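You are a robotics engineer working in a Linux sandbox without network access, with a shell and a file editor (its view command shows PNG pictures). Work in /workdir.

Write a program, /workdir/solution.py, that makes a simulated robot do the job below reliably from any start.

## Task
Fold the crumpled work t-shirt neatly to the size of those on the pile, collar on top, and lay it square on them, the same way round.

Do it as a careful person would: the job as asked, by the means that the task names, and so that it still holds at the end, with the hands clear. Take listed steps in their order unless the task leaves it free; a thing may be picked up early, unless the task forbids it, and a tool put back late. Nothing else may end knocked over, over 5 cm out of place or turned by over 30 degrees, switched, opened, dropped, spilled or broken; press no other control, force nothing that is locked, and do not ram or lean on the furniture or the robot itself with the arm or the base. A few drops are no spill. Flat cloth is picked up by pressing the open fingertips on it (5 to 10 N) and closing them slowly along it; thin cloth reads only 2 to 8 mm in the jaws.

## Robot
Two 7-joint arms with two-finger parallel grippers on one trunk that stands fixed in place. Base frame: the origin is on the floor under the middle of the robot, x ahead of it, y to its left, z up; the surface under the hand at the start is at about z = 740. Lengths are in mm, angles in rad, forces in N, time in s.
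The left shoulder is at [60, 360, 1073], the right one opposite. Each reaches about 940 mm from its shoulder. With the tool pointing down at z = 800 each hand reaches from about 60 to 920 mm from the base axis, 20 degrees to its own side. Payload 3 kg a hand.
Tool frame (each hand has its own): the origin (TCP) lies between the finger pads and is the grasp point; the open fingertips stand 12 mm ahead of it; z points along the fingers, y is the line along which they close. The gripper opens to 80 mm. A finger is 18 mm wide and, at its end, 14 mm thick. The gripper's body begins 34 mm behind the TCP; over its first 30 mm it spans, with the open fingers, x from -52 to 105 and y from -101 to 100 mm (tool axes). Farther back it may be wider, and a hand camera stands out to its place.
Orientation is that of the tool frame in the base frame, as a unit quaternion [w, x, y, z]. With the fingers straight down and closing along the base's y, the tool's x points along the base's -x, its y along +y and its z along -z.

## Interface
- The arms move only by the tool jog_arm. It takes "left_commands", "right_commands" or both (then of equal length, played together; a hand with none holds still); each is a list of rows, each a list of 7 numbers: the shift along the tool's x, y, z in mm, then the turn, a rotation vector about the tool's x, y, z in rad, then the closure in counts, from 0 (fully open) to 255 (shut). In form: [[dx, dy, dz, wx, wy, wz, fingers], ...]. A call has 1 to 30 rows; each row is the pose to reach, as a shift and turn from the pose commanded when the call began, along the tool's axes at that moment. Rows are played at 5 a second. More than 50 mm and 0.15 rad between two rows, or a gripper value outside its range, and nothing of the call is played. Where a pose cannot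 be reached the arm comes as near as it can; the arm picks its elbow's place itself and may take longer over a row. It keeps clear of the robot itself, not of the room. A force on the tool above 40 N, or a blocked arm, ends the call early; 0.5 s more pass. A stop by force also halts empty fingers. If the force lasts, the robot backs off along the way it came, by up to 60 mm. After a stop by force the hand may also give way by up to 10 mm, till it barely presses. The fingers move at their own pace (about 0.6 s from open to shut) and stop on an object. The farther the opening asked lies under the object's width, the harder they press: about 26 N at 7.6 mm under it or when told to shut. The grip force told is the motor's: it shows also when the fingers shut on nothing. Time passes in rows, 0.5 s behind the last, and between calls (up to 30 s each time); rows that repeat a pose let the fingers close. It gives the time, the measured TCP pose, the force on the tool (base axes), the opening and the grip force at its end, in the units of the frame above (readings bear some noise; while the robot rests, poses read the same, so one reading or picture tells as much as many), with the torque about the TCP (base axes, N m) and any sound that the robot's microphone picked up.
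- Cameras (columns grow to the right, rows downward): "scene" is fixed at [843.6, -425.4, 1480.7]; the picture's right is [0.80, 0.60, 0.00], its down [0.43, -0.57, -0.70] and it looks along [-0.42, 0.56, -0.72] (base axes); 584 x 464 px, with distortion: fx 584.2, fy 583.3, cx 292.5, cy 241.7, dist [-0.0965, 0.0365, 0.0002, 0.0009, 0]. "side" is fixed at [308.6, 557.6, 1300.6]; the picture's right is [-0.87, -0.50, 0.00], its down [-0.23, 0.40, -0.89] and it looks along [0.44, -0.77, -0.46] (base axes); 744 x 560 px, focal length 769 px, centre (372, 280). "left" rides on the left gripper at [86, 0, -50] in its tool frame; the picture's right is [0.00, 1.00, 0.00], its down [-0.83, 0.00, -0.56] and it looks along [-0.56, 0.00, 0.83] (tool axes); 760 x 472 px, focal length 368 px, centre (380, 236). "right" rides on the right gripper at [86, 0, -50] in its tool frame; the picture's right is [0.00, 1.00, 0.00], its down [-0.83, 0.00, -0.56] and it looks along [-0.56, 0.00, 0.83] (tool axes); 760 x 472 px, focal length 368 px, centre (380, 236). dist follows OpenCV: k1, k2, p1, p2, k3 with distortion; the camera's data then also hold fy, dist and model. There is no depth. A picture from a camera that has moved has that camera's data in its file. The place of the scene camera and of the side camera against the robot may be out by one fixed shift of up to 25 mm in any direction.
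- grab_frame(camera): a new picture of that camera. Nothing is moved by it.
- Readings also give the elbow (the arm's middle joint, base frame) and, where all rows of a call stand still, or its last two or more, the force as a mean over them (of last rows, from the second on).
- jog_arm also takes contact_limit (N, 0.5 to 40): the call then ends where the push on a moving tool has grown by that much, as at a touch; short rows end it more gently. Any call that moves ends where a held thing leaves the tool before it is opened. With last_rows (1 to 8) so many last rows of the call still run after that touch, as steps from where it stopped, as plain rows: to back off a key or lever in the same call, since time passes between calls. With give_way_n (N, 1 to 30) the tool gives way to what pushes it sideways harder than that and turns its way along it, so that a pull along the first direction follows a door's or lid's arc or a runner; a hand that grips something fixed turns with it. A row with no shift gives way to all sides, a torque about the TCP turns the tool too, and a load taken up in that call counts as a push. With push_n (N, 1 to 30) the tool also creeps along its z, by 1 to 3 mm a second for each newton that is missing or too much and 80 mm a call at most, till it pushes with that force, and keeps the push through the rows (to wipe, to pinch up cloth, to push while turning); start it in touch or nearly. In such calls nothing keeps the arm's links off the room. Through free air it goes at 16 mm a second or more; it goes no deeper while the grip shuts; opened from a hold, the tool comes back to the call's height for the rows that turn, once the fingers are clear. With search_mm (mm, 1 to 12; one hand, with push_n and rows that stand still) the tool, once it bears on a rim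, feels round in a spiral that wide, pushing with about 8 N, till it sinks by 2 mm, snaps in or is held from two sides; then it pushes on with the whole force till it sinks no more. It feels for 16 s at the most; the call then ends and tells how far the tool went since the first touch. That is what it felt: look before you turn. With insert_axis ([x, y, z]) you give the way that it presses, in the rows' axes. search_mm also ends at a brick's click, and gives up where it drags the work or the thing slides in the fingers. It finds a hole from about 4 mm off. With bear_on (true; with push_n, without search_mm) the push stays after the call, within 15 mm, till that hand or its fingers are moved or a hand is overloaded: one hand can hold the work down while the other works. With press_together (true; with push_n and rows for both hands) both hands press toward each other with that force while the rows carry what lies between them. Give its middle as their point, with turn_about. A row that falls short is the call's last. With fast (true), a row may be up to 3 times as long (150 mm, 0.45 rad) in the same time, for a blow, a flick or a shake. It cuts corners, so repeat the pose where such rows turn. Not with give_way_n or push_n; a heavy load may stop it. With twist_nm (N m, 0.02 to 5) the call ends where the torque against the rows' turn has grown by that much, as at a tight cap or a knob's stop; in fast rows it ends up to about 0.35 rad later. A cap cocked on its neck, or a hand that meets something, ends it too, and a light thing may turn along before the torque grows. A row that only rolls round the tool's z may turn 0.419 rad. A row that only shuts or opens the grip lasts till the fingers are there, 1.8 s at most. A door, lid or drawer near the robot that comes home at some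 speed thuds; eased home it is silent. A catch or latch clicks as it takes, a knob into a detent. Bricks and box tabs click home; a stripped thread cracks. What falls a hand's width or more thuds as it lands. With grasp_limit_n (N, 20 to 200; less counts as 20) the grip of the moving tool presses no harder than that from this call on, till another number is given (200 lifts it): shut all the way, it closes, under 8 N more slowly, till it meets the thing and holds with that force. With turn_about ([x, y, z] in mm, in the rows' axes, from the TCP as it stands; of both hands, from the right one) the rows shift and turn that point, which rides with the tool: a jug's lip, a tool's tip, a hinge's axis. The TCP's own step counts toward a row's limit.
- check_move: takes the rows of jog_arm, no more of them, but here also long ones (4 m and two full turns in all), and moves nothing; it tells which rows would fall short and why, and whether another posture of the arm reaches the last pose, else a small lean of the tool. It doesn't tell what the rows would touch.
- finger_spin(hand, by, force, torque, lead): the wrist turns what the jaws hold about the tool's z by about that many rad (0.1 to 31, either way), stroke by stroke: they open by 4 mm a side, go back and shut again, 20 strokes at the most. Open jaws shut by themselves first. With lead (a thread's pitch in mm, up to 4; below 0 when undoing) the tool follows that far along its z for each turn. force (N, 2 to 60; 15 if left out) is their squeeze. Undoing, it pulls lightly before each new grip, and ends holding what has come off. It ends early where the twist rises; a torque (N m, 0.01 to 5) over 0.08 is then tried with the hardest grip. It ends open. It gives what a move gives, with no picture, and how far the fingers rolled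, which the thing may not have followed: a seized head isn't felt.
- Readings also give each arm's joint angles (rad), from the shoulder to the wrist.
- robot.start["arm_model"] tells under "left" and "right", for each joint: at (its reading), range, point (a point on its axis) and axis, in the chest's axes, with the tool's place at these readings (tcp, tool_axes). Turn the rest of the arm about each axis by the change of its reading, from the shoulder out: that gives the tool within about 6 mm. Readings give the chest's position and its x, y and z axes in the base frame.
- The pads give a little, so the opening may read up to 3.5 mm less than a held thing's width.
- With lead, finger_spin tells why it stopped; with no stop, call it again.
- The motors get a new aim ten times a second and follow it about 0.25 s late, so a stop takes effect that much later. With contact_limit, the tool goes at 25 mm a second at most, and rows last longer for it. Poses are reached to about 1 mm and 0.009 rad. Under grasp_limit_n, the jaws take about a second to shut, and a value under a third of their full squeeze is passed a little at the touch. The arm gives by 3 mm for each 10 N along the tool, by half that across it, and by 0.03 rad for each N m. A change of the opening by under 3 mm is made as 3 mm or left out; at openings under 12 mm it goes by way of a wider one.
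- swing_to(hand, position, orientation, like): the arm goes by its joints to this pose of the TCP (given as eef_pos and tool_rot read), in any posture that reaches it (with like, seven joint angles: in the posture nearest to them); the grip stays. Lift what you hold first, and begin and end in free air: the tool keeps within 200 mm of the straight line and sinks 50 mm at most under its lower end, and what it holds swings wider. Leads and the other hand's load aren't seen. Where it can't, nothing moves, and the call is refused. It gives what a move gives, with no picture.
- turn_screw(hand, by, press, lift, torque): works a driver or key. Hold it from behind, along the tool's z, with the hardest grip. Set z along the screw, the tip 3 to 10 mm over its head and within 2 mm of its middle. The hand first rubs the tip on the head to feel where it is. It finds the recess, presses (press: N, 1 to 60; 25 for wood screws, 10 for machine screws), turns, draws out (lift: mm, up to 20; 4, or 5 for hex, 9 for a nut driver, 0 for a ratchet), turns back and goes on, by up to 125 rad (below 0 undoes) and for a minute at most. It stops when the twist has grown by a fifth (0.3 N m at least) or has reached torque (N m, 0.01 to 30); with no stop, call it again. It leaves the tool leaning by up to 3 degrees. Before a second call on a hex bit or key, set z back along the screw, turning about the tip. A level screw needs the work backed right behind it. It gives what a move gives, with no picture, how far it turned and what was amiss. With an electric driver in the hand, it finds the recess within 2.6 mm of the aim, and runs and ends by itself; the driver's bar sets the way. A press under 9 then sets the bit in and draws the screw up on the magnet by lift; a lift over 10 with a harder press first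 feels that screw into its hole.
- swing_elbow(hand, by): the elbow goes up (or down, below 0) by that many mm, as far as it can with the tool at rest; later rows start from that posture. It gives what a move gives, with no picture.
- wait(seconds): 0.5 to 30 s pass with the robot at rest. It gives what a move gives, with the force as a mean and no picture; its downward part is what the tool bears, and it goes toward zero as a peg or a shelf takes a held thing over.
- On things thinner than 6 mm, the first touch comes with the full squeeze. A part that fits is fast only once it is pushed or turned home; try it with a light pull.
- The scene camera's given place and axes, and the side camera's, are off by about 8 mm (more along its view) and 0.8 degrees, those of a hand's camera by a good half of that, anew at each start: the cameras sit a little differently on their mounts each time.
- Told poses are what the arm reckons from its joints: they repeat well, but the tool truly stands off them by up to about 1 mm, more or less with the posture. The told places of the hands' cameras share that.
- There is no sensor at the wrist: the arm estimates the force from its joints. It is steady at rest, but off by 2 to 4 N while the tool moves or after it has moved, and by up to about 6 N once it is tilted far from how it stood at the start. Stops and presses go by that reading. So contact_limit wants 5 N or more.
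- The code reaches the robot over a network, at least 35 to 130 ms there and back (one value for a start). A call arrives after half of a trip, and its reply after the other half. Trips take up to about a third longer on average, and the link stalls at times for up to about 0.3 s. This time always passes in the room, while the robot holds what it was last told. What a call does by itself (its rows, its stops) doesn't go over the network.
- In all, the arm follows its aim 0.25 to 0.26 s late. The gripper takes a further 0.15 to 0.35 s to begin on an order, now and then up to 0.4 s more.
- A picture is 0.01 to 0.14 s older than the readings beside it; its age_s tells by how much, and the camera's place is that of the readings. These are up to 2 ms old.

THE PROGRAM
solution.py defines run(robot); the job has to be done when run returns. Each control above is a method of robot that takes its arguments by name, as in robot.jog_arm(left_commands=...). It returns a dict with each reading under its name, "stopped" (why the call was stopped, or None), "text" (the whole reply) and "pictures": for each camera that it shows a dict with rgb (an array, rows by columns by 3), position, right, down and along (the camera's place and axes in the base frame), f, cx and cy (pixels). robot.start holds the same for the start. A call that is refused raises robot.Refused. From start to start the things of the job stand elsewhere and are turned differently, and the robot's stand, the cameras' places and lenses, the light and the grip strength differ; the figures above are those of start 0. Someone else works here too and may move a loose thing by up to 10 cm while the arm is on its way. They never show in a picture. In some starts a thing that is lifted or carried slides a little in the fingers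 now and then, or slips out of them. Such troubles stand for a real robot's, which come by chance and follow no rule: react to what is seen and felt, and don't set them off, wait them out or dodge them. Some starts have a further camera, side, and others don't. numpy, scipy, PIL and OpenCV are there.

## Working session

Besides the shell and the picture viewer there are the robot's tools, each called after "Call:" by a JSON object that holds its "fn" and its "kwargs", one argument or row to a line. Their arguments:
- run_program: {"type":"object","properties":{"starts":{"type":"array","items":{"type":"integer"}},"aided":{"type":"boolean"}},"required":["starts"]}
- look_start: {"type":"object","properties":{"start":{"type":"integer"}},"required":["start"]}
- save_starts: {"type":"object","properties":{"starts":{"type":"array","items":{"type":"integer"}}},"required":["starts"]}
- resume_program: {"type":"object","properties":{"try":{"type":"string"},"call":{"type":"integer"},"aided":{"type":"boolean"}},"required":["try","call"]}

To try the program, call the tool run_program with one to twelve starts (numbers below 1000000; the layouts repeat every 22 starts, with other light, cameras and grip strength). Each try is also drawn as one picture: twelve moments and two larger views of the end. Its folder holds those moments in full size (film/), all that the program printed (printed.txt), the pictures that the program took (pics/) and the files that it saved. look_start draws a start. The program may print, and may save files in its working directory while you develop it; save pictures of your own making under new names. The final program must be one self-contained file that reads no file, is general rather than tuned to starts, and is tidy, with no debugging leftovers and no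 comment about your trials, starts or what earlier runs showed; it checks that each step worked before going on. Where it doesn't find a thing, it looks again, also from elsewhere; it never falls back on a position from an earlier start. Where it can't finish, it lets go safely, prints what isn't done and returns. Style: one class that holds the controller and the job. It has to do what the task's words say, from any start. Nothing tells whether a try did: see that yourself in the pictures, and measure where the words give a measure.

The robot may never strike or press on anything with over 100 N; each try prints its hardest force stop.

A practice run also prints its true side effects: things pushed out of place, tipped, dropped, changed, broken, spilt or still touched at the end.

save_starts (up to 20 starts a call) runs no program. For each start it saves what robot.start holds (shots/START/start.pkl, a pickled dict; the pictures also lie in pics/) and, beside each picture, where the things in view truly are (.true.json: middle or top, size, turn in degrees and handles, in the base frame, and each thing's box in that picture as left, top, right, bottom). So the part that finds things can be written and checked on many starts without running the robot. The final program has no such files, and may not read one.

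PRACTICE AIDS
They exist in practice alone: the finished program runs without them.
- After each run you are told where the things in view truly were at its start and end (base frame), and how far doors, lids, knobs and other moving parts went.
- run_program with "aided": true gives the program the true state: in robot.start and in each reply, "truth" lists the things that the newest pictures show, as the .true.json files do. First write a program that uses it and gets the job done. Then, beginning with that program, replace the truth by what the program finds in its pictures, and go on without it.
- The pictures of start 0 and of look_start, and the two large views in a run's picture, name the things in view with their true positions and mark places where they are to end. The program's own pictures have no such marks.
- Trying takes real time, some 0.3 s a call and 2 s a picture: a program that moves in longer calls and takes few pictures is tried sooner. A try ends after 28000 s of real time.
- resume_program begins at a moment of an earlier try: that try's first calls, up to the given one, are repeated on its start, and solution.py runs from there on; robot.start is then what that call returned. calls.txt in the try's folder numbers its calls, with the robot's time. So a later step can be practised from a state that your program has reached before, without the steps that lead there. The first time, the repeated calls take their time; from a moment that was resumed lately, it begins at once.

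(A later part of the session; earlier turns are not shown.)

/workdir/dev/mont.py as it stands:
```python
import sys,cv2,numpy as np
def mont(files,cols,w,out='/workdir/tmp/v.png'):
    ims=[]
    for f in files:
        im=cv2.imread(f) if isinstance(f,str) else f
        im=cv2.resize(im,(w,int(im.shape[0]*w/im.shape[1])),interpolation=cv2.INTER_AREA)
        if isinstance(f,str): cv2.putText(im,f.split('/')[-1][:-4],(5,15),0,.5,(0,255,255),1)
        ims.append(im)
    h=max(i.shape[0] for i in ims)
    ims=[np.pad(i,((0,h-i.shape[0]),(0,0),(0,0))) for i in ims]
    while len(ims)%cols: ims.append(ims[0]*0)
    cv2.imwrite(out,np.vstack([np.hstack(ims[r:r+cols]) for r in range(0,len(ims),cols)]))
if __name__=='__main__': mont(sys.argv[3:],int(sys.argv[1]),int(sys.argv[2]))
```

```bash
cd /workdir; sed -n 520,1000p dev/main.py
```

```text
                                 ([x, end_y, height], yaw, (30, 0))]})

    def find_tail(self, hand, x, held_y):
        """The tip of the shirt that trails on the bench towards this hand's side, and a spot just
        inside it. None if the shirt does not come down to the bench."""
        side = SIDE[hand]
        for distance in (375, 495):
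            self.swing(hand, [x - 20, held_y + side * distance, 1020], -side * 90, (0, side * 20))
            seen = self.see_shirt(self.picture(hand))
            if seen is None:
                return None
            tip = self.farthest(self.outline(seen[0]), [0, side])
            self.note('tail', hand, tip)
            if side * (tip[1] - held_y) < distance + 170:
                return (tip, self.inside(seen[0], tip, 27)) if side * (tip[1] - held_y) > 90 else None
        return None

    def take_lowest(self, hand):
        """Take the lowest point of the shirt as it hangs from the other hand."""
        holder, x = OTHER[hand], max(580., self.edge + 90)
        y = 400. if holder == LEFT else self.hem - 40
        for height in (1250., 1040.):
            self.park(hand)
            self.hang_and_trail(holder, x, y, height)
            tail = self.find_tail(hand, x, y)
            if tail is not None:
                tip, spot = tail
                return self.pinch({hand: (spot, spot - tip, -SIDE[hand] * np.array([90, 65, 40]))}, 36.)
        raise RuntimeError('the lowest point of the shirt was not found')

    def lay_diagonal(self):
        """Stretch the shirt between the hands and lay it out; the right hand keeps its corner."""
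        self.carry(left=[(self.shift(LEFT, 0, 0, 150),), ([640, self.hem + 610, 1280], -90, (30, 0))],
                   right=[(self.shift(RIGHT, 0, 0, 150 * (self.position(RIGHT)[2] < 900)),),
                          ([640, self.hem, 1280], 90, (30, 0))])
        y = {RIGHT: self.hem, LEFT: self.hem + self.stretch(730, 30)}
        near = float(np.clip(self.edge - 20, 440, 510))
        for step, *points in ((45, (900, 1270, 60)), (35, (910, 1200, 55), (near + 70, 830, 0), (near, 775, 0))):
            self.carry(step, **{h: [([x, y[h], z], None, (tilt, 0)) for x, z, tilt in points] for h in HANDS})
        self.let_go(LEFT)

    def edge_target(self, points, start, distances, heading, turns=(90, 80, 70)):
        """A pinch of the left hand across the shirt's far edge, at the first of some distances
        from a start that is within reach. Returns that distance and the target."""
        for distance in distances:
            before, point, after = (self.along_outline(points, start, distance + d, heading) for d in (-30, 0, 30))
            normal = (self.heading(after - before) + 135) % 180 - 45
            target = point - 15 * self.unit(normal), -self.unit(normal), normal - np.array(turns)
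            if self.pinch_attitude(LEFT, target[0], target[2]):
                break
        self.note('edge target', distance, target)
        return distance, target

    def take_side(self):
        """Laid out by a hem corner and the opposite sleeve, the shirt shows its other sleeve at the
        far side. Take the shoulder next to that, and lay the shirt out by it and the hem corner."""
        self.swing(LEFT, [560, self.hem + 480, 1280], 0, (-10, 0))
        shirt, _ = self.see_shirt(self.picture(LEFT)) or self.find_shirt()
        if self.neck(shirt, -40, 50, 3.5) is not None:
            self.let_go(RIGHT)
            raise RuntimeError('the shirt lies with its collar to the right')
        points, corner = self.outline(shirt), self.position(RIGHT)[:2]
        sleeve = self.farthest(points[np.linalg.norm(points - corner, axis=1) > 500], [1, -.4])
        distance, target = self.edge_target(points, sleeve, (215, 240, 265), 90)
        self.note('shoulder', sleeve, np.linalg.norm(sleeve - corner), np.linalg.norm(target[0] - corner))
        hollow = np.linalg.norm(self.cells()[shirt] - (sleeve + target[0]) / 2, axis=1).min()
        if not (hollow < 8 and np.linalg.norm(sleeve - corner) < 610 and 560 < np.linalg.norm(target[0] - corner) < 700):
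            raise RuntimeError('the shoulder does not show on the spread shirt')
        self.pinch({LEFT: target})

        # The other hem corner may lie across the held side. It slides off while that hangs steep.
        steep = np.array([640., self.hem + 310, 1310.])
        self.carry(left=[(self.shift(LEFT, -10, 0, 100),), (steep, 0, (30, 0)),
                         *[(steep + [0, 0, drop],) for drop in (-40, 0) * 3]],
                   right=[(self.shift(RIGHT, 10, 10, 10),), *[([570, self.hem + 60, 800],)] * 7])
        self.lift_by_side(565)
        self.lay_by_side(self.stretch(620, 20), 365 - .9 * distance, min(self.near + HALF_WIDTH, 600))

    def spread(self, end):
        """From a heap, or from whichever hand still holds the shirt, to the shirt lying flat."""
        if not self.holds(RIGHT):
            if not self.holds(LEFT):
                self.take_heap(end)
                self.carry(left=[(self.shift(LEFT, 0, 0, 60),)])
                self.find_pile()
                self.choose_place()
            self.take_lowest(RIGHT)
            self.carry(right=[(self.shift(RIGHT, 0, 0, 120),)])
        self.set_grips([LEFT], [OPEN] * 3)
        self.take_lowest(LEFT)
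        self.lay_diagonal()
        self.take_side()

    # ---------------------------------------------------------------- folding

    def lift_by_side(self, span):
        """Hang the shirt from a shoulder in the left hand and a hem corner in the right."""
        y = {RIGHT: self.hem + 18, LEFT: self.hem + 18 + span}
        self.carry(**{h: [([640, y[h], 1370 + 15 * (h == RIGHT)], None, (30, 0))] for h in HANDS})

    def lay_by_side(self, span, shoulder, middle):
        """Draw the hanging shirt flat towards the robot, its middle line to an x, and fold the held
        side back onto it. The left hand holds it as far from its middle line as shoulder says."""
        y = {RIGHT: self.hem + 18, LEFT: self.hem + 18 + span}
        turn = {LEFT: middle - shoulder + 38, RIGHT: middle - SIDE_SEAM + 42}
        self.carry(35, **{h: [([x, y[h], z + 15 * (h == RIGHT)], None, (tilt, 0))
                              for x, z, tilt in ((880, 1370, 65), (940, 1290, 70))] for h in HANDS})
        self.carry(35, **{h: [([min(940, middle + 300), y[h], 1190], None, (50, 0)),
                              ([turn[h] + 150, y[h], 860], None, UPRIGHT),
                              ([turn[h], y[h], BENCH + 35],)] for h in HANDS})
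        back = {h: max(2 * (self.near + 4 + 6 * (h == RIGHT) - turn[h]), 40) for h in HANDS}
        self.carry(20, **{h: [([turn[h] + share * back[h], y[h], BENCH + 33 + rise * back[h]], None, (tilt, 0))
                              for share, rise, tilt in ((.1, .23, 0), (.47, .36, 0), (.85, .19, -15), (1, 0, -15))]
                          for h in HANDS})
        self.let_go(*HANDS)

    def landmarks(self, shirt):
        """The middle of the neck, or None, and the shoulder and the hem corner on the far side."""
        points, tips, neck = self.outline(shirt), self.neck(shirt, 90, 30, 4.), None
        hem = self.farthest(points, [1, -1.2])
        if tips is None:
            sleeve = self.farthest(points[points[:, 1] > hem[1] + 400], [1, .1])
            shoulder = self.along_outline(points, sleeve, 200, 120)
        else:
            neck = tips[0] + NECK_WIDTH / 2 * self.unit(self.heading(tips[1] - tips[0]))
            shoulder = self.along_outline(points, tips[0], 138, 20)
        self.note('marks', neck, shoulder, hem, 'area', self.area(shirt))
        if not (530 < np.linalg.norm(hem - shoulder) < 690 and abs(hem[0] - shoulder[0]) < 170 and self.area(shirt) > 14e4):
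            raise RuntimeError('the shirt does not lie flat')
        return neck, shoulder, hem

    def lies_ready(self, shirt, neck, hem):
        """Whether the shirt lies smooth and straight, with its near side folded to the right width."""
        near, far = np.transpose([self.extent(shirt, 0, neck[1] - v) for v in (100, 220, 340, 460, 580)]) - neck[0]
        self.note('flat', near, far, hem - neck)
        return (108 < -near[:3].min() < 155 and np.ptp(near[:3]) < 22 and near[3:].min() > near[:3].min() - 12
                and np.abs(far[2:] - SIDE_SEAM).max() < 40 and abs(neck[1] - hem[1] - SHIRT_LENGTH - 15) < 45)

    def turn_face_down(self):
        """Turn the shirt over by its far side until it lies ready, with the print underneath."""
        for turns in range(6):
            shirt, white = self.find_shirt()
            neck, shoulder, hem = self.landmarks(shirt)
            face_up = self.area(white) > 600
            self.note('white', self.area(white))
            if turns and not face_up and neck is not None and self.lies_ready(shirt, neck, hem):
                return shirt, neck, shoulder, hem
            spots = self.pinch({LEFT: (shoulder + [-6, -15], [-.4, -1], [0, -180]),
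                                RIGHT: (hem + [-14, 16], [-.4, 1], [0, 180])})
            span = np.linalg.norm(spots[LEFT] - spots[RIGHT]) + 25
            self.carry(**{h: [(self.shift(h, -10, 0, 100),), ([620, spots[h][1], 1150], None, (20, 0))] for h in HANDS})
            self.lift_by_side(span)
            self.lay_by_side(span, 195, min(self.near + HALF_WIDTH, np.inf if face_up else 600))
        raise RuntimeError('the shirt does not come to lie smooth and face down')

    def fold_far_side(self, shirt, neck, shoulder, hem):
        """Fold the far side in by its sleeve and its hem corner, so that the strip has its width
        and the neck is in its middle."""
        near = self.extent(shirt, 0, neck[1] - 220, 100)[0]
        fold = neck[0] + HALF_WIDTH + .7 * (HALF_WIDTH - (neck[0] - near))
        _, sleeve = self.edge_target(self.outline(shirt), shoulder, (110, 90, 70, 50), 20, (260,))
        spots, paths = self.pinch({LEFT: sleeve, RIGHT: (hem + [-14, 16], [-.4, 1], [180], -10)}), {}
        for hand, middle, pull in ((LEFT, fold + 11, 4), (RIGHT, fold - 14, 0)):
            start = spots[hand] + [0, pull]
            end = np.array([min(2 * middle - start[0], start[0] - 60), start[1]])
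            paths[hand] = [(np.append(start, BENCH + 22),),
                           *self.arc(start, end, (start[0] - end[0]) / 4, *self.attitude(hand), 45)]
        self.note('far fold', near, fold, spots, [path[-1][0] for path in paths.values()])
        self.carry(20, **paths)
        self.let_go(*HANDS)

    def fold_hem(self):
        """Bring the hem up to the shoulders."""
        shirt, _ = self.find_shirt(BENCH + 10)
        bottom, top = np.percentile(self.outline(shirt)[:, 1], [0, 100])
        self.note('strip', bottom, top, [self.extent(shirt, 0, top - v) for v in (60, 120, 220, 340, 460, 580)])
        if abs(top - bottom - SHIRT_LENGTH) > 70:
            raise RuntimeError('the shirt did not fold into a strip')
        near, far = self.extent(shirt, 0, bottom + 55)
        x = {LEFT: far - 36, RIGHT: max(near + 30, self.edge + 16)}
        spots = {h: np.array([x[h], self.extent(shirt, 1, x[h], 24)[0] + 24]) for h in HANDS}
        for _ in range(10):
            if self.pinch_attitude(LEFT, spots[LEFT], [-205]):
                break
            spots[LEFT] += [-4, 2]
        spots.update(self.pinch({LEFT: (spots[LEFT], [0, 1], [-190, -198, -205])}, 56., BENCH + 4))
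        x, y = spots[LEFT]
        self.carry(20, left=[([x - 2, y + 10, BENCH + 45],), ([x - 6, y + 65, BENCH + 65], -190, (0, -22))])
        spots.update(self.pinch({RIGHT: (spots[RIGHT], [0, 1], [200], 20)}, 56., BENCH + 4))
        fold, paths = top - FOLDED_LENGTH - 17, {}
        for hand, yaw, lean, lead in ((LEFT, -180, (0, -30), 60), (RIGHT, 210, (16, 0), 0)):
            x, start = spots[hand]
            end = np.array([x - SIDE[hand] * 8, 2 * fold - start, BENCH + 45])
            while not self.reaches(hand, end, self.reaching_lean(hand, end, lean)):
                end += [0, -4, 4]
            paths[hand] = [([x, start + 10 + lead, BENCH + 60],), ([x, start + 90 + .7 * lead, BENCH + 110],),
                           ([x, fold, BENCH + 125],), ([end[0], end[1] - 70, end[2] + 50], yaw, lean), (end,)]
        self.note('hem fold', spots, fold, [path[-1][0] for path in paths.values()])
        self.carry(30, **paths)
        self.let_go(*HANDS)

    def measure_package(self):
        shirt, _ = self.find_shirt(BENCH + 15)
        fit = self.rectangle(shirt, 90)
        self.note('package', fit, 'fill', self.area(shirt) / (fit[2] * fit[3]))
        if abs(fit[2] - FOLDED_LENGTH) > 45 or abs(fit[3] - 2 * HALF_WIDTH - 10) > 40 or self.area(shirt) < .8 * fit[2] * fit[3]:
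            raise RuntimeError('the folded shirt has not the size and shape of those on the pile')
        return shirt, fit

    # ---------------------------------------------------------------- the pile

    def beside_pile(self, turn):
        """The pose in which the fingertips touch the middle of the side that is pushed to move the
        pile along its heading plus a turn. They lean so as to bear on the lowest shirt alone."""
        depth, tilt = (PILE_WIDTH if turn else PILE_LENGTH) / 2 + 9, 14 if self.loaded else 3
        lean = tilt * self.unit(self.pile[1] + turn)
        tip = np.append(self.pile[0] - depth * self.unit(self.pile[1] + turn), BENCH + 6 + tilt / 10)
        return tip - FINGERTIP * self.fingers(lean), lean

    def shove(self, turn, length):
        """Push the pile by one side, with the open fingertips of the right hand."""
        angle = self.home[1] - 2 + turn
        normal, yaw = np.append(self.unit(angle), 0), angle - 2 * turn
        side, lean = self.beside_pile(turn)
        path = [side + along * normal for along in np.linspace(-24 - abs(self.pile[1] - self.home[1]), length, 9)]
        for point in path:
            while not self.reaches(RIGHT, point, lean):
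                point[:2] -= 2 * self.unit(self.home[1])
        self.note('shove', turn, length, path[0], path[-1])
        self.park(LEFT)
        self.swing(RIGHT, path[0] + [0, 0, 120], yaw, lean)
        self.grip[RIGHT] = 10
        self.move(right=[(path[0] + [0, 0, rise], yaw, lean) for rise in (80, 45, 15, 0)])
        for _ in range(3):
            ahead = [(point, yaw, lean) for point in path if (point - self.position(RIGHT)) @ normal > 4]
            try:
                if ahead:
                    self.move(12, right=ahead)
                break
            except RuntimeError:
                self.note('jam')
        self.pile = self.pile[0] + max((self.position(RIGHT) - side) @ normal, 0) * normal[:2], self.pile[1]
        self.move(right=[(self.position(RIGHT) - 15 * normal + [0, 0, rise],) for rise in (8, 130)])

    def hold_for(self, goal):
        """How far short of its middle both hands can hold the pile all the way to a goal, or None."""
        forward, way = np.append(self.unit(self.pile[1]), 0), np.append(goal - self.pile[0], 0)
        sides = {h: self.beside_pile(-SIDE[h] * 90) for h in HANDS}
        return next((back for back in range(30, 131, 10)
                     if all(self.reaches(h, side + share * way - (back - 15) * forward, lean)
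                            for h, (side, lean) in sides.items() for share in (0, 1))), None)

    def slide_pile(self, goal):
        """Hold the pile between the open fingertips of both hands, and slide it to a goal."""
        back = (self.hold_for(goal) or 130) * np.append(self.unit(self.pile[1]), 0)
        outward, paths = {h: np.append(self.unit(self.pile[1] + SIDE[h] * 90), 0) for h in HANDS}, {}
        for hand in HANDS:
            side, lean = self.beside_pile(-SIDE[hand] * 90)
            paths[hand] = [(side - back + 18 * outward[hand] + [0, 0, rise], self.pile[1] - SIDE[hand] * 90, lean)
                           for rise in (120, 80, 45, 15, 0)]
            self.swing(hand, *paths[hand][0])
            self.grip[hand] = 10
        self.move(**{h: paths[h][1:] for h in HANDS})
        squeeze = {'push_n': 18, 'press_together': True}
        self.note('slide', goal, back)
        try:
            self.set_grips(HANDS, [10] * 10, **squeeze)
            self.move(10, squeeze, **{h: [(self.shift(h, *(goal - self.pile[0]), 0),)] for h in HANDS})
            self.pile = goal, self.pile[1]
        except RuntimeError:
            self.note('jam')
        self.move(**{h: [(self.position(h) + 16 * outward[h] + [0, 0, rise],) for rise in (3, 130)] for h in HANDS})

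    def fetch_pile(self, package):
        """Slide the pile to where both hands reach it, clear of the folded shirt."""
        self.find_pile()
        self.home = self.home or self.pile
        for _ in range(6):
            centre, yaw = self.pile
            clear = package[0][1] - (package[2] + PILE_WIDTH + PILE_LENGTH * abs(self.unit(yaw)[1])) / 2 - 60
            y = min(-130., clear)
            corner = [PILE_LENGTH / 2 + 5, PILE_WIDTH / 2 - 5] @ self.axes(yaw) - SHOULDER[LEFT][:2]
            x = min(np.sqrt(895 ** 2 - (corner[1] + y) ** 2) - corner[0], 700.)
            if centre[1] < y - 20:
                self.shove(90, (y - centre[1]) / self.unit(yaw)[0])
            elif centre[0] > x + 12:
                self.slide_pile(np.array([x - 12, y]))
            else:
                return
            self.find_pile()
        raise RuntimeError('the pile did not slide within reach of both hands')

    def return_pile(self):
        """Slide the pile back: between both hands as far as the left one reaches, then sideways."""
        axes = self.axes(self.home[1] - 2)
        for _ in range(6):
            ahead, left = axes @ (self.home[0] - self.pile[0])
            goals = (self.home[0] + short * axes[1] for short in np.arange(0, 20 - left, 20))
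            goal = next((goal for goal in goals if self.hold_for(goal)), None)
            if ahead > 18 and goal is not None:
                self.slide_pile(goal)
            elif abs(left) > 18:
                self.shove(np.sign(left) * 90, abs(left))
            elif ahead > 30:
                self.shove(0, ahead)
            else:
                break
            self.find_pile()
        self.note('returned', self.pile, self.home)
        if np.linalg.norm(self.home[0] - self.pile[0]) > 40:
            raise RuntimeError('the pile did not slide back to its place')
        self.home = None

    def lay_on_pile(self, shirt, package):
        """Lift the folded shirt by its bottom fold, turn it and draw it onto the pile, print up."""
        centre, heading = package[:2]
        near, far = self.extent(shirt, 0, centre[1] - FOLDED_LENGTH / 2 + 60)
        x = {LEFT: far - INSET, RIGHT: max(near + INSET, self.edge + 14)}
        spots = {h: np.array([x[h], self.extent(shirt, 1, x[h])[0] + 18]) for h in HANDS}
        spots = self.pinch({LEFT: (spots[LEFT], [0, 1], [heading - 269], -10),
                            RIGHT: (spots[RIGHT], [0, 1], [heading - 70], 20)}, 56., BENCH + 8, (3.6, 3.4, 2.5))
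        held = {h: self.axes(heading) @ (spots[h] - centre) for h in HANDS}
        length = -np.mean([held[h][0] for h in HANDS])
        self.note('held', held, length, [self.width(h) for h in HANDS])

        def both(*poses):
            """Waypoints from poses of the held end: its middle, its heading, its slope and the leans."""
            paths = {h: [] for h in HANDS}
            for (spot, z, angle, slope, *leans), hand in itertools.product(poses, HANDS):
                ahead, aside = held[hand] + [length, 0]
                point = spot + [ahead * self.unit(slope)[0], aside] @ self.axes(angle)
                yaw = angle - 269 if hand == LEFT else .78 * angle - 50
                paths[hand].append((np.append(point, z - ahead * self.unit(slope)[1]), yaw, leans[hand == RIGHT]))
            return paths

        goal, yaw = self.pile
        up, forward, high = self.unit(heading), self.unit(yaw), PILE_TOP + FOLDED_LENGTH + 65
        start = centre - length * up
        self.carry(30, **both((start + 8 * up, BENCH + 60, heading, 20, (-8, 0), (19, 8)),
                              (start + 40 * up, BENCH + 160, heading, 60, (-5, 0), (17, 17)),
                              (start + 100 * up, BENCH + 310, heading + 10, 90, UPRIGHT, (14, 23)),
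                              (start + 120 * up, high, heading + 25, 90, UPRIGHT, (12, 20))))
        far, near = goal + (PILE_LENGTH / 2 + 5) * forward, goal - (PILE_LENGTH / 2 - 26) * forward
        self.carry(35, **both((np.array([600, 150]), high, 150, 90, UPRIGHT, (5, 9)),
                              (np.array([650, goal[1]]), high, 180 + yaw, 90, (10, -5), (10, 0)),
                              (far, high, 180 + yaw, 90, (35, -10), (35, 0))))
        self.set_grips(HANDS, [SHUT] * 5)
        self.carry(25, **both((far, PILE_TOP + FOLDED_LENGTH + 5, 180 + yaw, 90, (35, -10), (35, 0)),
                              (near + 40 * forward, PILE_TOP + 60, 180 + yaw, 160, UPRIGHT, UPRIGHT),
                              (near, PILE_TOP + 35, 180 + yaw, 170, UPRIGHT, UPRIGHT)))
        self.loaded = True
        self.let_go(*HANDS)

    def check_stack(self):
        """How the shirt lies on the pile. From now on its print tells where the pile is."""
        picture, middle, yaw = self.find_print()
        self.mark = self.axes(yaw) @ (self.pile[0] - middle), self.pile[1] - yaw
        cloth = self.classify(picture, PILE_TOP + 12)[0]
        part = max(self.parts(cloth), key=lambda part: (part & self.footprint(0)).sum())
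        local = (self.outline(part) - self.pile[0]) @ self.axes(self.pile[1]).T
        half = np.array([PILE_LENGTH, PILE_WIDTH]) / 2
        self.note('stack', self.mark, 'over', -local.min(0) - half, local.max(0) - half)

    # ---------------------------------------------------------------- the job

    def report(self, trouble):
        print(f"{self.state['clock']:.0f} s: {trouble}")

    def free_hands(self, keep=None):
        """After a mishap: open the hands and lift them clear, but for one that keeps its hold."""
        for hand in HANDS:
            if hand != keep:
                try:
                    self.set_grips([hand], [OPEN] * 3)
                    if self.position(hand)[2] < 900:
                        self.move(**{hand: [(self.shift(hand, 0, 0, 130),)]})
                    self.park(hand)
                except RuntimeError as trouble:
                    self.report(trouble)

    def put_down(self):
        """Trail whatever is still held onto the free part of the bench, and free the hands."""
        hand = next((h for h in HANDS if self.holds(h) and self.position(h)[2] > 830), None)
        self.free_hands(hand)
        if hand is not None:
            x, y = max(580., self.edge + 130), 120. if self.home is not None else self.hem + 120
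            try:
                self.move(**{hand: [([x, min(y + 300, 420 if hand == LEFT else 180), 1300], -SIDE[hand] * 90, (30, 0)),
                                    ([x, y, 820], None, UPRIGHT)]})
            except RuntimeError as trouble:
                self.report(trouble)
            self.free_hands()

    def prepare(self):
        """Look the bench over, and learn the errors of the hand cameras."""
        self.find_pile()
        self.calibrate(RIGHT, self.pile[0], PILE_TOP)
        self.find_edge()
        self.choose_place()
        tip = self.farthest(self.outline(self.find_shirt(BENCH + 12)[0]), [0, 1])
        self.calibrate(LEFT, tip - [0, 60], BENCH + 12)

    def open_out(self):
        """Spread the shirt and turn it face down, going on from whatever hold a mishap leaves."""
        for tries in itertools.count(1):
            try:
                if not tries > 1 or any(map(self.holds, HANDS)) or not self.lies_flat():
                    self.spread(-1 if tries % 4 == 0 else 1)
                return self.turn_face_down()
            except RuntimeError as trouble:
                if self.state['clock'] > PATIENCE:
                    raise
                self.report(trouble)
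            if tries % 3:
                self.free_hands(next((h for h in (RIGHT, LEFT) if self.holds(h)), None))
            else:
                self.put_down()

    def lies_flat(self):
        try:
            return bool(self.landmarks(self.find_shirt()[0]))
        except RuntimeError:
            return False

    def fold_and_stack(self):
        self.fold_far_side(*self.open_out())
        self.fold_hem()
        self.fetch_pile(self.measure_package()[1])
        self.lay_on_pile(*self.measure_package())
        self.check_stack()

    def run(self):
        stacked = False
        try:
            self.prepare()
            while not stacked and self.state['clock'] < PATIENCE:
                try:
                    self.fold_and_stack()
                    stacked = True
                except RuntimeError as trouble:
                    self.report(trouble)
                    self.put_down()
                if self.home is not None:
                    self.return_pile()
        except RuntimeError as trouble:
            self.report(trouble)
        self.free_hands()
        if not stacked:
            print('Not done: the shirt does not lie neatly folded on the pile.')
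        if self.home is not None:
            print('Not done: the pile is not back in its place.')


def run(robot):
    ShirtFolder(robot).run()
```

```bash
cd /workdir; cat dev/hook.py; cat dev/mk.sh; cat dev/p9.py; cat dev/lib.py | head -120; ls dev runs | head -150
```

```text
# ---- development harness
import time, traceback
class Dev(ShirtFolder):
    limit=640
    def __init__(s, robot):
        s.f=open('log.txt','w'); s.t0=time.time(); s.calls=0
        super().__init__(robot)
        for h in HANDS:
            if s.width(h)<15: s.grip[h]=255
    def fmt(s,v):
        if isinstance(v,(np.ndarray,list,tuple)): return '['+' '.join(s.fmt(x) for x in v)+']'
        if isinstance(v,dict): return '{'+' '.join(f'{k}:{s.fmt(x)}' for k,x in v.items())+'}'
        if isinstance(v,(float,np.floating)): return f'{v:.0f}' if abs(v)>=20 else f'{v:.2f}'.rstrip('0').rstrip('.')
        return str(v)
    def note(s,*w): print(f"{s.state['clock']:.0f}",*[s.fmt(x) for x in w],file=s.f,flush=True)
    def jog(s,**k):
        import sys
        if s.state['clock']>s.limit: raise TimeoutError('dev limit')
        try: super().jog(**k)
        finally:
            r=s.state; f=sys._getframe(1)
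            while f.f_code.co_name in ('move','carry','set_grips','press','tension'): f=f.f_back
            short=[l[:150] for l in r['text'].splitlines() if 'out of reach' in l or 'short' in l]
            s.note('  .',f.f_code.co_name,*[f"{h[0]}:{s.fmt(r[h+'_eef_pos'])} F{[round(v) for v in r[h+'_ft_force']]} w{r[h+'_grip_width']}" for h in HANDS],r['stopped'] or '',*short)
    def report(s,t): s.note('TROUBLE',str(t)[:140])
class Tap:
    def __init__(s,robot): s.r=robot; s.d=None
    def __getattr__(s,n): return getattr(s.r,n)
    def grab_frame(s,camera):
        r=s.r.grab_frame(camera=camera); d=s.d; d.calls+=1
        for t in r.get('truth',[]):
            if 'own_corners' in t: d.note('  T',d.calls,t['own_corners'],'neck',t['neck'],'open',t['lies_open'],'top',t['top_z'],'box',t['corners'] if t['lies_open']<.5 else '')
            elif 'folded' in t['name'] and d.home is not None: d.note('  P',t['centre'],t['yaw'],t['foot_top_z'])
        return r
def run(robot):
    tap=Tap(robot); d=tap.d=Dev(tap)
    try: plan(d); print('ok',round(d.state['clock']),round(time.time()-d.t0))
    except Exception as e:
        traceback.print_exc(file=d.f); print('EXC',round(d.state['clock']),repr(e)[:150])
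    d.f.close()
def plan(d): d.run()
#!/bin/bash
# usage: mk.sh [plan.py]
cd /workdir; cat dev/main.py dev/hook.py ${1:+dev/lib.py} $1 > solution.py; python3 -c "import ast;ast.parse(open('solution.py').read())" && echo built
def plan(d):
    setup24(d); d.home=d.pile; d.pile=(np.array([691.,-129.]),1.58)
    d.lay_on_pile(*d.measure_package())
    d.check_stack()
def setup(d):
    d.edge,d.near,d.hem=380.,440.,-200.; d.pile=(np.array([716.,-530.]),3.); d.limit=1e4
def trial(d,h,spot,yaw,lean,opening=40,n=2,push=7,pics=False,lift=25,plain=False):
    c=round(255*(1-opening/80)); d.grip[h]=c; lean=np.array(lean,float)
    p=np.append(spot,BENCH+2)-12*d.fingers(lean)
    d.move(**{h:[(p+[0,0,r],yaw,lean) for r in (50,15,6)]})
    d.set_grips([h],[c]*4,push_n=push); z0=d.position(h)[2]-p[2]
    if pics: d.picture(h)
    t=d.state['clock']
    try: d.set_grips([h],list(np.linspace(c,255,n+1)[1:]),**({} if plain else {'push_n':push}))
    except RuntimeError as e: d.note('stop')
    w=d.width(h); t=d.state['clock']-t
    if pics: d.picture(h)
    d.move(**{h:[(d.shift(h,0,0,lift),)]}); w2=d.width(h)
    if pics: d.picture(h)
    d.move(**{h:[(d.shift(h,0,0,4-lift),)]})
    d.grip[h]=c; d.move(**{h:[(None,)]*3+[(d.shift(h,0,0,50),)]})
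    d.note('TRIAL',spot,yaw,lean,'op',opening,'n',n,'push',push,'z',z0,'->',w,w2,'t',t,'plain',plain)
def chk(d,**paths):
    cmd={}
    for h,P in paths.items():
        s,R=d.position(h),d.rotation(h)
        cmd[h+'_commands']=[[*(R.T@(np.array(p,float)-s)).tolist(),*Rotation.from_matrix(R.T@d.tool(y,np.array(l,float))).as_rotvec().tolist(),d.grip[h]] for p,y,l in P]
    try: return d.robot.check_move(**cmd)['text']
    except d.robot.Refused as e: return 'REFUSED '+str(e)
def setup24(d):
    d.edge,d.near,d.hem=484.,479.,-200.; d.pile=(np.array([727.,-441.]),.6); d.limit=1e4; d.bias={RIGHT:np.array([7.,-2]),LEFT:np.array([-6.,0])}
def film(d,every=4,cam='scene'):
    """take a picture every few rows of each carry"""
    jog=d.jog
    def move(step=45.,options=(),**paths):
        rows=d.rows(paths,step)
        for first in range(0,len(rows),every):
            part,commands=rows[first:first+every],dict(options)
            for hand in paths:
                start,turned=d.position(hand),d.rotation(hand)
                commands[hand+'_commands']=[[*(turned.T@(row[hand][0]-start)).tolist(),*Rotation.from_matrix(turned.T@row[hand][1]).as_rotvec().tolist(),d.grip[hand]] for row in part]
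            d.jog(**commands); d.robot.grab_frame(camera=cam)
    def carry(step=45.,**paths): move(step,**paths)
    d.carry=carry
dev:
at.py
base.py
col.py
crop.py
e1.py
e10.py
e11.py
e12.py
e13.py
e14.py
e15.py
e16.py
e17.py
e18.py
e19.py
e2.py
e20.py
e21.py
e22.py
e23.py
e24.py
e25.py
e26.py
e27.py
e28.py
e29.py
e3.py
e30.py
e31.py
e32.py
e33.py
e4.py
e5.py
e6.py
e7.py
e8.py
e9.py
fin.py
hook.py
kin.py
last.sh
lib.py
main.py
main_v2.py
main_v3.py
main_v4.py
main_v5.py
main_v6.py
main_v7.py
mk.sh
mock.py
mont.py
ortho.py
outl.py
ov.py
p1.py
p2.py
p3.py
p4.py
p5.py
p6.py
p7.py
p8.py
p9.py
pinches.py
pv.py
raw.py
rv.py
sv.py
t1.py
t2.py
t3.py
t4.py
t5.py
t6.py
top.sh

runs:
003_start1
004_start1
005_start1
006_start1
007_start1
008_start1
009_start1
010_start1
011_start1
012_start1
013_start1
014_start11
014_start4
014_start9
015_start4
015_start9
016_start1
017_start1
018_start1
019_start1
020_start1
021_start1
022_start1
023_start1
024_start1
025_start1
026_start1
027_start1
028_start1
029_start1
030_start1
031_start1
032_start1
033_start1
034_start1
035_start1
036_start1
037_start1
038_start1
039_start1
040_start1
041_start1
042_start1
043_start0
043_start10
043_start12
043_start14
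043_start15
043_start16
043_start19
043_start2
043_start21
043_start4
043_start6
043_start7
044_start0
044_start1
044_start10
044_start11
044_start2
044_start3
044_start4
044_start5
044_start6
044_start7
044_start8
044_start9
045_start12
045_start13
045_start14
045_start15
```

```bash
cd /workdir; ls -d runs/071*; for d in runs/071*; do echo == $d; grep -E '^[0-9]+ (TROUBLE|edge [0-9]|flat|strip|package|held|stack|returned|missed|jam|shoulder|marks|far fold|white|edge target)' $d/log.txt | cut -c1-190; done
```

```text
runs/071_start44
runs/071_start46
runs/071_start47
runs/071_start48
runs/071_start50
runs/071_start51
runs/071_start53
runs/071_start55
runs/071_start58
runs/071_start59
runs/071_start63
runs/071_start64
== runs/071_start44
15 edge 528 near 490 hem -191
43 edge 528 near 490 hem -191
121 edge target 265 [[911 342] [-0.76 -0.65] [-50 -40 -30]]
121 shoulder [924 86] 500 669
121 TROUBLE the left hand cannot reach the cloth at [911. 342.]
178 edge target 265 [[894 352] [-0.83 -0.56] [-56 -46 -36]]
178 shoulder [916 94] 500 668
226 marks None [710 480] [836 -148] area 217572
226 white 936
264 marks None [778 475] [856 -166] area 236812
264 white 0
304 marks [611 520] [814 462] [856 -170] area 257600
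304 white 6216
345 marks [617 514] [822 473] [888 -153] area 261564
345 white 0
345 flat [-133 -121 -101 -99 -103] [297 341 265 265 269] [270 -668]
384 marks [593 502] [794 444] [818 -193] area 235424
384 white 5612
423 marks [603 512] [810 471] [874 -157] area 256828
423 white 0
423 flat [-149 -117 -107 -93 -97] [291 335 251 267 271] [271 -669]
458 TROUBLE the shirt does not come to lie smooth and face down
471 marks [595 502] [800 447] [840 -162] area 235192
472 marks [595 502] [798 448] [840 -162] area 235292
472 white 5388
511 marks [623 488] [826 438] [882 -172] area 249628
511 white 0
511 flat [-125 -131 -107 -113 -115] [273 325 245 247 261] [259 -660]
550 marks [601 488] [804 433] [844 -172] area 233416
550 white 5868
589 marks [629 473] [828 411] [854 -203] area 237564
589 white 0
589 flat [-127 -133 -111 -121 -121] [261 311 223 213 227] [225 -676]
629 marks [593 493] [796 443] [854 -157] area 233636
629 white 5216
== runs/071_start46
16 edge 480 near 475 hem -200
44 edge 480 near 475 hem -200
122 edge target 215 [[855 282] [-0.91 -0.42] [-65 -55 -45]]
122 shoulder [893 72] 510 622
170 marks [583 499] [790 457] [820 -177] area 252800
170 white 3740
214 marks [585 515] [790 473] [872 -152] area 272496
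214 white 0
214 flat [-127 -125 -119 -113 -107] [309 337 269 275 287] [286 -666]
254 marks [583 503] [786 448] [854 -145] area 255864
254 white 5148
294 marks [619 471] [822 420] [876 -194] area 270124
294 white 0
294 flat [-151 -157 -155 -149 -143] [265 305 239 251 261] [257 -664]
333 marks [593 484] [796 430] [854 -162] area 250240
333 white 5140
373 marks [593 468] [796 414] [866 -166] area 247788
373 white 0
373 flat [-131 -125 -121 -121 -113] [261 321 233 245 271] [273 -634]
373 edge target 110 [[873 331] [-0.59 -0.81] [-206]]
392 far fold 468 730 {left:[873 331] right:[852 -150]} [[609 335 764] [580 -150 764]]
410 strip -202 468 [[462 722] [466 734] [468 736] [472 734] [474 726] [482 710]]
450 package [[597 286] 92 361 280] fill 0.92
498 package [[597 286] 92 362 280] fill 0.92
512 held {left:[-161 -104] right:[-144 108]} 153 [5.5 6.2]
541 stack [[5.71 38] 0.12] over [17.84 15.96] [-4.39 12.35]
575 returned [[725 -432] -0.92] [[729 -439] 0.68]
== runs/071_start47
15 edge 480 near 475 hem -200
48 edge 480 near 475 hem -200
135 edge target 215 [[813 310] [-0.85 -0.53] [-58 -48 -38]]
135 shoulder [897 114] 534 617
183 marks [611 496] [814 440] [808 -187] area 251512
183 white 4044
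226 marks [591 508] [796 461] [854 -159] area 262136
226 white 0
226 flat [-131 -129 -131 -123 -121] [271 323 255 257 259] [263 -667]
226 edge target 110 [[877 382] [-0.6 -0.8] [-207]]
250 far fold 460 724 {left:[877 382] right:[840 -143]} [[592 386 764] [580 -143 764]]
268 strip -177 510 [[460 718] [460 720] [462 718] [460 716] [468 716] [470 714]]
308 package [[587 328] 91 352 261] fill 0.93
358 package [[587 328] 91 352 261] fill 0.93
374 held {left:[-158 -102] right:[-147 95]} 152 [8.1 6.7]
399 stack [[4.93 24] 3.4] over [10.62 12.93] [-6.41 11.69]
435 returned [[746 -512] -1.07] [[753 -517] 1.14]
== runs/071_start48
16 edge 480 near 475 hem -158
45 edge 480 near 475 hem -162
125 edge target 215 [[867 299] [-0.94 -0.33] [-70 -60 -50]]
125 shoulder [896 88] 500 613
173 marks [559 534] [766 495] [820 -134] area 246848
173 white 2740
214 marks [601 547] [800 488] [856 -139] area 274240
214 white 0
214 flat [-137 -137 -133 -131 -129] [259 335 251 253 253] [255 -686]
214 edge target 110 [[882 415] [-0.65 -0.76] [-211]]
233 far fold 464 730 {left:[882 415] right:[842 -123]} [[599 419 764] [589 -123 764]]
251 strip -160 546 [[466 724] [460 726] [464 728] [468 728] [470 730] [472 724]]
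295 package [[593 364] 92 355 269] fill 0.94
342 package [[593 364] 91 355 269] fill 0.94
356 held {left:[-158 -107] right:[-151 101]} 155 [7.4 7.1]
387 stack [[1.51 13.4] -2.7] over [15.93 8.38] [-6.08 11.52]
413 returned [[708 -372] 2.13] [[710 -376] -0.02]
== runs/071_start50
15 edge 578 near 540 hem -125
48 edge 578 near 540 hem -125
130 edge target 215 [[864 380] [-0.86 -0.51] [-59 -49 -39]]
130 shoulder [945 182] 532 617
179 marks [605 578] [808 524] [824 -116] area 216312
179 white 2668
218 marks [683 576] [884 517] [926 -122] area 267756
218 white 0
218 flat [-145 -137 -131 -129 -127] [277 309 253 253 249] [243 -698]
218 edge target 50 [[922 482] [-0.51 -0.86] [-200]]
218 TROUBLE the left hand cannot reach the cloth at [922. 482.]
242 edge 578 near 540 hem -125
324 edge target 215 [[756 494] [-0.5 -0.86] [-30 -20 -10.19]]
324 shoulder [788 292] 501 667
373 marks None [539 440] [932 59] area 177804
373 TROUBLE the shirt does not lie flat
383 marks None [539 440] [932 59] area 177676
396 edge 578 near 540 hem -125
478 edge target 215 [[715 552] [-1 0.02] [-91 -81 -71]]
478 shoulder [698 338] 500 709
478 TROUBLE the shoulder does not show on the spread shirt
533 edge target 265 [[915 373] [-1 0.03] [-92 -82 -72]]
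533 shoulder [957 106] 501 639
533 TROUBLE the left hand cannot reach the cloth at [915. 373.]
546 marks None [672 602] [954 95] area 205872
565 edge 578 near 540 hem -125
638 edge target 215 [[817 414] [-0.57 -0.82] [-35 -25 -15.02]]
638 shoulder [907 226] 529 619
== runs/071_start51
15 edge 384 near 440 hem -200
47 edge 384 near 440 hem -200
93 missed [left]
134 edge target 215 [[808 301] [-0.87 -0.49] [-60 -50 -40]]
134 shoulder [891 102] 542 621
180 marks [579 489] [784 433] [786 -197] area 259140
180 white 4188
218 marks [583 493] [788 447] [844 -191] area 277864
218 white 0
218 flat [-151 -147 -145 -141 -135] [287 335 257 263 261] [260 -684]
218 edge target 110 [[871 374] [-0.58 -0.82] [-205]]
237 far fold 436 705 {left:[871 374] right:[830 -175]} [[560 378 764] [551 -175 764]]
257 strip -190 495 [[436 700] [432 700] [436 698] [438 696] [442 694] [448 688]]
299 package [[564 313] 90 355 272] fill 0.92
328 package [[564 315] 90 355 272] fill 0.93
342 held {left:[-155 -106] right:[-147 104]} 151 [5.8 6.1]
366 stack [[-2 1.67] 2.39] over [4.01 22] [-12.39 9.93]
383 returned [[613 -505] -3.83] [[613 -509] -3.96]
== runs/071_start53
16 edge 384 near 440 hem -159
44 edge 384 near 440 hem -166
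117 edge target 215 [[822 329] [-0.87 -0.49] [-61 -51 -41]]
117 shoulder [889 126] 536 626
165 marks [581 529] [786 477] [806 -94] area 248676
165 white 4192
206 marks [600 483] [806 446] [842 -185] area 280272
206 white 0
206 flat [-164 -170 -170 -168 -156] [330 318 250 248 244] [242 -668]
245 marks [569 538] [774 485] [832 -132] area 267936
245 white 4604
280 marks [589 509] [786 441] [788 -183] area 265896
280 white 0
280 flat [-165 -169 -169 -167 -161] [239 311 227 219 207] [199 -693]
318 marks [589 520] [792 463] [820 -145] area 265748
318 white 4156
358 marks [593 504] [794 446] [820 -169] area 265900
358 white 0
358 flat [-161 -163 -163 -159 -151] [257 313 233 231 241] [227 -673]
392 TROUBLE the shirt does not come to lie smooth and face down
406 marks [581 511] [780 441] [796 -139] area 247208
407 marks [583 511] [782 440] [796 -137] area 247212
407 white 3412
448 marks [565 489] [766 428] [800 -161] area 246156
448 white 0
448 flat [-147 -141 -139 -137 -135] [257 331 205 223 233] [235 -650]
448 edge target 110 [[847 350] [-0.6 -0.8] [-207]]
466 far fold 424 691 {left:[847 350] right:[786 -145]} [[556 354 764] [568 -145 764]]
486 strip -166 489 [[424 688] [420 690] [424 690] [428 686] [430 688] [432 680]]
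529 package [[553 307] 94 364 285] fill 0.9
575 package [[552 309] 94 364 285] fill 0.9
592 held {left:[-163 -111] right:[-134 112]} 149 [9 7.8]
616 stack [[3.53 18.23] -7.3] over [24 20] [-5.39 18.74]
640 returned [[678 -394] -2.72] [[681 -397] -5.67]
== runs/071_start55
16 edge 382 near 440 hem -165
43 edge 382 near 440 hem -160
117 edge target 215 [[822 320] [-0.86 -0.52] [-59 -49 -39]]
117 shoulder [892 120] 531 613
163 marks [585 522] [782 450] [710 -177] area 237776
163 white 3608
198 marks [565 543] [770 497] [810 -138] area 270204
198 white 0
198 flat [-133 -129 -131 -127 -127] [301 341 251 249 247] [245 -680]
198 edge target 110 [[858 429] [-0.51 -0.86] [-201]]
222 far fold 436 699 {left:[858 429] right:[796 -122]} [[562 433 764] [574 -122 764]]
241 strip -155 542 [[434 690] [430 690] [434 690] [434 690] [436 688] [438 684]]
284 package [[561 360] 90 358 267] fill 0.91
329 package [[560 360] 90 358 269] fill 0.91
347 held {left:[-161 -102] right:[-139 105]} 150 [8.2 7]
376 stack [[1.76 8.57] 3.7] over [6.12 15.94] [-7.96 7.14]
401 returned [[682 -382] -2.3] [[684 -389] -5.05]
== runs/071_start58
15 edge 528 near 490 hem -191
44 edge 528 near 490 hem -191
127 edge target 265 [[897 313] [-0.98 -0.19] [-79 -69 -59]]
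127 shoulder [945 52] 500 638
127 TROUBLE the left hand cannot reach the cloth at [897. 313.]
186 edge target 265 [[902 312] [-0.96 -0.3] [-73 -63 -53]]
186 shoulder [948 52] 501 639
186 TROUBLE the left hand cannot reach the cloth at [902. 312.]
246 edge target 265 [[896 344] [-0.96 -0.27] [-74 -64 -54]]
246 shoulder [928 82] 501 661
246 TROUBLE the left hand cannot reach the cloth at [896. 344.]
259 marks None [642 541] [916 35] area 198792
273 edge 528 near 490 hem -191
320 missed [left]
358 edge target 215 [[874 328] [-0.9 -0.43] [-65 -55 -45]]
358 shoulder [935 122] 528 634
406 marks [552 512] [756 473] [804 -150] area 229032
406 white 2192
445 marks [595 516] [798 466] [864 -167] area 256224
445 white 0
445 flat [-125 -105 -93 -89 -91] [307 335 265 263 265] [269 -683]
484 marks [569 525] [774 475] [846 -161] area 244456
484 white 5428
524 marks [599 522] [804 473] [862 -150] area 258892
524 white 0
524 flat [-145 -125 -109 -97 -95] [287 331 251 261 261] [263 -671]
564 marks [593 503] [798 448] [856 -166] area 244392
564 white 6008
603 marks [627 484] [824 420] [838 -198] area 249744
603 white 0
603 flat [-179 -147 -131 -119 -119] [245 309 221 223 221] [211 -681]
638 TROUBLE the shirt does not come to lie smooth and face down
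== runs/071_start59
15 edge 482 near 477 hem -174
43 edge 482 near 477 hem -172
122 edge target 215 [[877 287] [-0.98 -0.2] [-79 -69 -59]]
122 shoulder [909 74] 511 621
170 marks [536 536] [744 509] [822 -120] area 241324
170 white 1572
206 marks [609 522] [810 468] [850 -166] area 270028
206 white 0
206 flat [-141 -139 -141 -135 -127] [275 337 251 243 247] [241 -687]
206 edge target 110 [[898 398] [-0.55 -0.84] [-203]]
224 far fold 470 736 {left:[898 398] right:[836 -150]} [[596 402 764] [608 -150 764]]
241 strip -170 522 [[466 736] [468 732] [470 732] [468 730] [474 728] [482 720]]
284 package [[601 339] 90 360 270] fill 0.93
333 package [[599 340] 90 360 270] fill 0.93
347 held {left:[-162 -107] right:[-152 103]} 157 [6.7 5.8]
372 stack [[-13.62 13.87] 0.08] over [3.91 30] [-4.4 11.58]
408 returned [[791 -408] 5.14] [[800 -410] 7.5]
== runs/071_start63
15 edge 384 near 440 hem -176
48 edge 384 near 440 hem -186
125 edge target 215 [[863 260] [-0.91 -0.4] [-66 -56 -46]]
125 shoulder [923 54] 536 611
175 marks [585 510] [788 454] [786 -170] area 259500
175 white 3956
216 marks [569 523] [772 469] [812 -169] area 274216
216 white 0
216 flat [-143 -145 -141 -139 -139] [269 337 243 247 245] [243 -692]
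216 edge target 110 [[856 395] [-0.55 -0.83] [-204]]
236 far fold 424 692 {left:[856 395] right:[798 -153]} [[550 399 764] [558 -153 764]]
255 strip -170 518 [[428 688] [426 684] [424 684] [428 680] [430 678] [430 672]]
299 package [[555 341] 90 350 266] fill 0.92
326 package [[555 340] 90 349 265] fill 0.92
341 held {left:[-156 -107] right:[-145 97]} 150 [8.6 7.3]
372 stack [[12.61 6.4] -1.63] over [11.14 13.17] [-16.99 1.76]
388 returned [[718 -428] 10.71] [[717 -432] 10.21]
== runs/071_start64
16 edge 482 near 477 hem -200
45 edge 482 near 477 hem -200
126 edge target 215 [[868 274] [-0.96 -0.29] [-73 -63 -53]]
126 shoulder [888 62] 500 625
176 marks [553 502] [758 459] [836 -156] area 248640
176 white 1696
215 marks [599 492] [800 440] [850 -190] area 272588
215 white 0
215 flat [-137 -139 -139 -133 -131] [273 335 259 257 257] [251 -682]
215 edge target 110 [[888 370] [-0.5 -0.86] [-200]]
234 far fold 460 726 {left:[888 370] right:[836 -174]} [[586 374 764] [589 -174 764]]
254 strip -196 493 [[460 716] [460 722] [458 722] [458 718] [466 716] [468 708]]
293 package [[589 313] 91 350 266] fill 0.93
343 package [[589 312] 91 351 266] fill 0.93
362 held {left:[-156 -105] right:[-145 95]} 150 [8.4 8.9]
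392 stack [[9.07 -4.01] -4.18] over [9.45 10.91] [-22 11.56]
430 returned [[775 -440] 3.26] [[780 -444] 4.9]
```

```bash
cd /workdir; sed -n 660,730p dev/main_v5.py
```

```text
            marks = self.landmarks(shirt)
            face_up = self.area(white) > 600
            self.note('white', self.area(white))
            if turns and not face_up and self.lies_ready(shirt, *marks):
                return shirt, *marks
            spots = self.take_far_side(marks[1], marks[3])
            span = np.linalg.norm(spots[LEFT] - spots[RIGHT]) + 25
            self.lift_by_side(span)
            self.lay_by_side(span, 195, min(self.near + HALF_WIDTH, np.inf if face_up else 600))
        raise RuntimeError('the shirt does not come to lie smooth and face down')

    def fold_far_side(self, shirt, neck, shoulder, hem):
        """Fold the far side in, so that the strip has its width and the neck is in its middle.
        Returns the x of the fold."""
        near = self.extent(shirt, 0, neck[1] - 220, 100)[0]
        fold = neck[0] + HALF_WIDTH + .5 * (HALF_WIDTH - (neck[0] - near))
        spots, paths = self.take_far_side(shoulder, hem), {}
        for hand, middle in ((LEFT, fold + 12), (RIGHT, fold - 2)):
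            start = spots[hand] + [0, SIDE[hand] * 14]
            end = np.array([min(2 * middle - start[0], start[0] - 60), start[1]])
            paths[hand] = [(np.append(start, BENCH + 30),),
                           *self.arc(start, end, .35 * (start[0] - end[0]), *self.attitude(hand), -20)]
        self.note('far fold', near, fold, spots, [path[-1][0] for path in paths.values()])
        self.carry(25, **paths)
        self.let_go(*HANDS)
        return fold

    def fold_sleeve(self, fold, neck, sleeve):
        """Draw the far sleeve, which sticks out from the fold, over onto the back."""
        shirt, _ = self.find_shirt()
        points = self.outline(shirt)
        tip = self.farthest(points[points[:, 1] > neck[1] - 330], [1, .2])
        if tip[0] < fold + 25:
            return
        spot = self.inside(shirt, tip, 36)
        spot = self.pinch({LEFT: (spot, [-1, 0], [0, -180])})[LEFT]
        end = np.array([2 * fold - sleeve[0] + 18 + np.linalg.norm(spot - tip), sleeve[1] - 10])
        self.note('sleeve', tip, spot, end)
        self.carry(30, left=self.arc(spot, end, 70, *self.attitude(LEFT), -10))
        self.let_go(LEFT)

    def fold_hem(self):
        """Bring the hem up to the shoulders."""
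        shirt, _ = self.find_shirt(BENCH + 10)
        bottom, top = np.percentile(self.outline(shirt)[:, 1], [0, 100])
        self.note('strip', bottom, top, [self.extent(shirt, 0, top - v) for v in (60, 120, 220, 340, 460, 580)])
        if abs(top - bottom - SHIRT_LENGTH) > 70:
            raise RuntimeError('the shirt did not fold into a strip')
        near, far = self.extent(shirt, 0, bottom + 55)
        x = {LEFT: far - 22, RIGHT: max(near + 22, self.edge + 16)}
        spots = {h: np.array([x[h], self.extent(shirt, 1, x[h])[0] + 22]) for h in HANDS}
        for _ in range(10):
            if self.pinch_attitude(LEFT, spots[LEFT], [-213]):
                break
            spots[LEFT] += [-2, 6]
        spots.update(self.pinch({LEFT: (spots[LEFT], [-.5, 1], [-213])}, 46., BENCH + 4))
        x, y = spots[LEFT]
        self.carry(20, left=[([x - 4, y + 10, BENCH + 45],), ([x - 12, y + 65, BENCH + 65], -190, (0, -22))])
        spots.update(self.pinch({RIGHT: (spots[RIGHT], [.3, 1], [215], 20)}, 46., BENCH + 4))
        fold, paths = top - FOLDED_LENGTH - 17, {}
        for hand, yaw, lean, lead in ((LEFT, -180, (0, -10), 60), (RIGHT, 215, (16, 11), 0)):
            x, start = spots[hand]
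            end = np.array([x, 2 * fold - start, BENCH + 50])
            while not self.reaches(hand, end, self.reaching_lean(hand, end, lean)):
                end += [0, -4, 4]
            paths[hand] = [([x, start + 10 + lead, BENCH + 60],), ([x, start + 90 + .7 * lead, BENCH + 110],),
                           ([x, fold, BENCH + 125],), ([x, end[1] - 70, end[2] + 50], yaw, lean), (end,)]
        self.note('hem fold', spots, fold, [path[-1][0] for path in paths.values()])
        self.carry(30, **paths)
        self.let_go(*HANDS)
```

```bash
cd /workdir; cat dev/at.py; python3 dev/at.py 071 'shoulder*' 6 2.4 400 1050 -300 650 745 44 50 58 47 64
```

```text
"""at.py RUN keyword [cols res x0 x1 y0 y1 z] [starts]: picture taken just before the last log line with that keyword"""
import sys,glob,re; sys.path.insert(0,'/workdir/dev')
from ortho import *
from mont import mont
a=sys.argv; cols=int(a[3]); res=float(a[4]); box=tuple(map(float,a[5:9])); z=float(a[9]); ims=[]
for d in sorted(glob.glob(f'/workdir/runs/{a[1]}_start*'),key=lambda d:int(d.split('start')[-1])):
    if len(a)>10 and d.split('start')[-1] not in a[10].split(','): continue
    L=open(d+'/log.txt').read().splitlines(); fs=[f for f in sorted(glob.glob(d+'/pics/*.png'),key=lambda f:int(f.split('/')[-1].split('_')[0])) if '/000_' not in f]
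    key=a[2].rstrip('*+'); hits=[]; n=None
    for l in L:
        m=re.match(r'\d+   [TG] (\d+)',l)
        if m: n=int(m[1])
        elif re.match(r'\d+ '+key,l): hits.append((n,l.split()[0]))
    for n,t in (hits if a[2].endswith('*') else hits[:1] if a[2].endswith('+') else hits[-1:]):
        im=grid(ortho(load(fs[n-1]),z,res,box),res,box,100)[:,:,::-1].copy(); im=cv2.convertScaleAbs(im,alpha=1.25)
        cv2.putText(im,d.split('start')[-1]+' t'+t,(30,30),0,.6,(255,255,255),1); ims.append(im)
mont(ims,cols,ims[0].shape[1]); print(len(ims))
2
```

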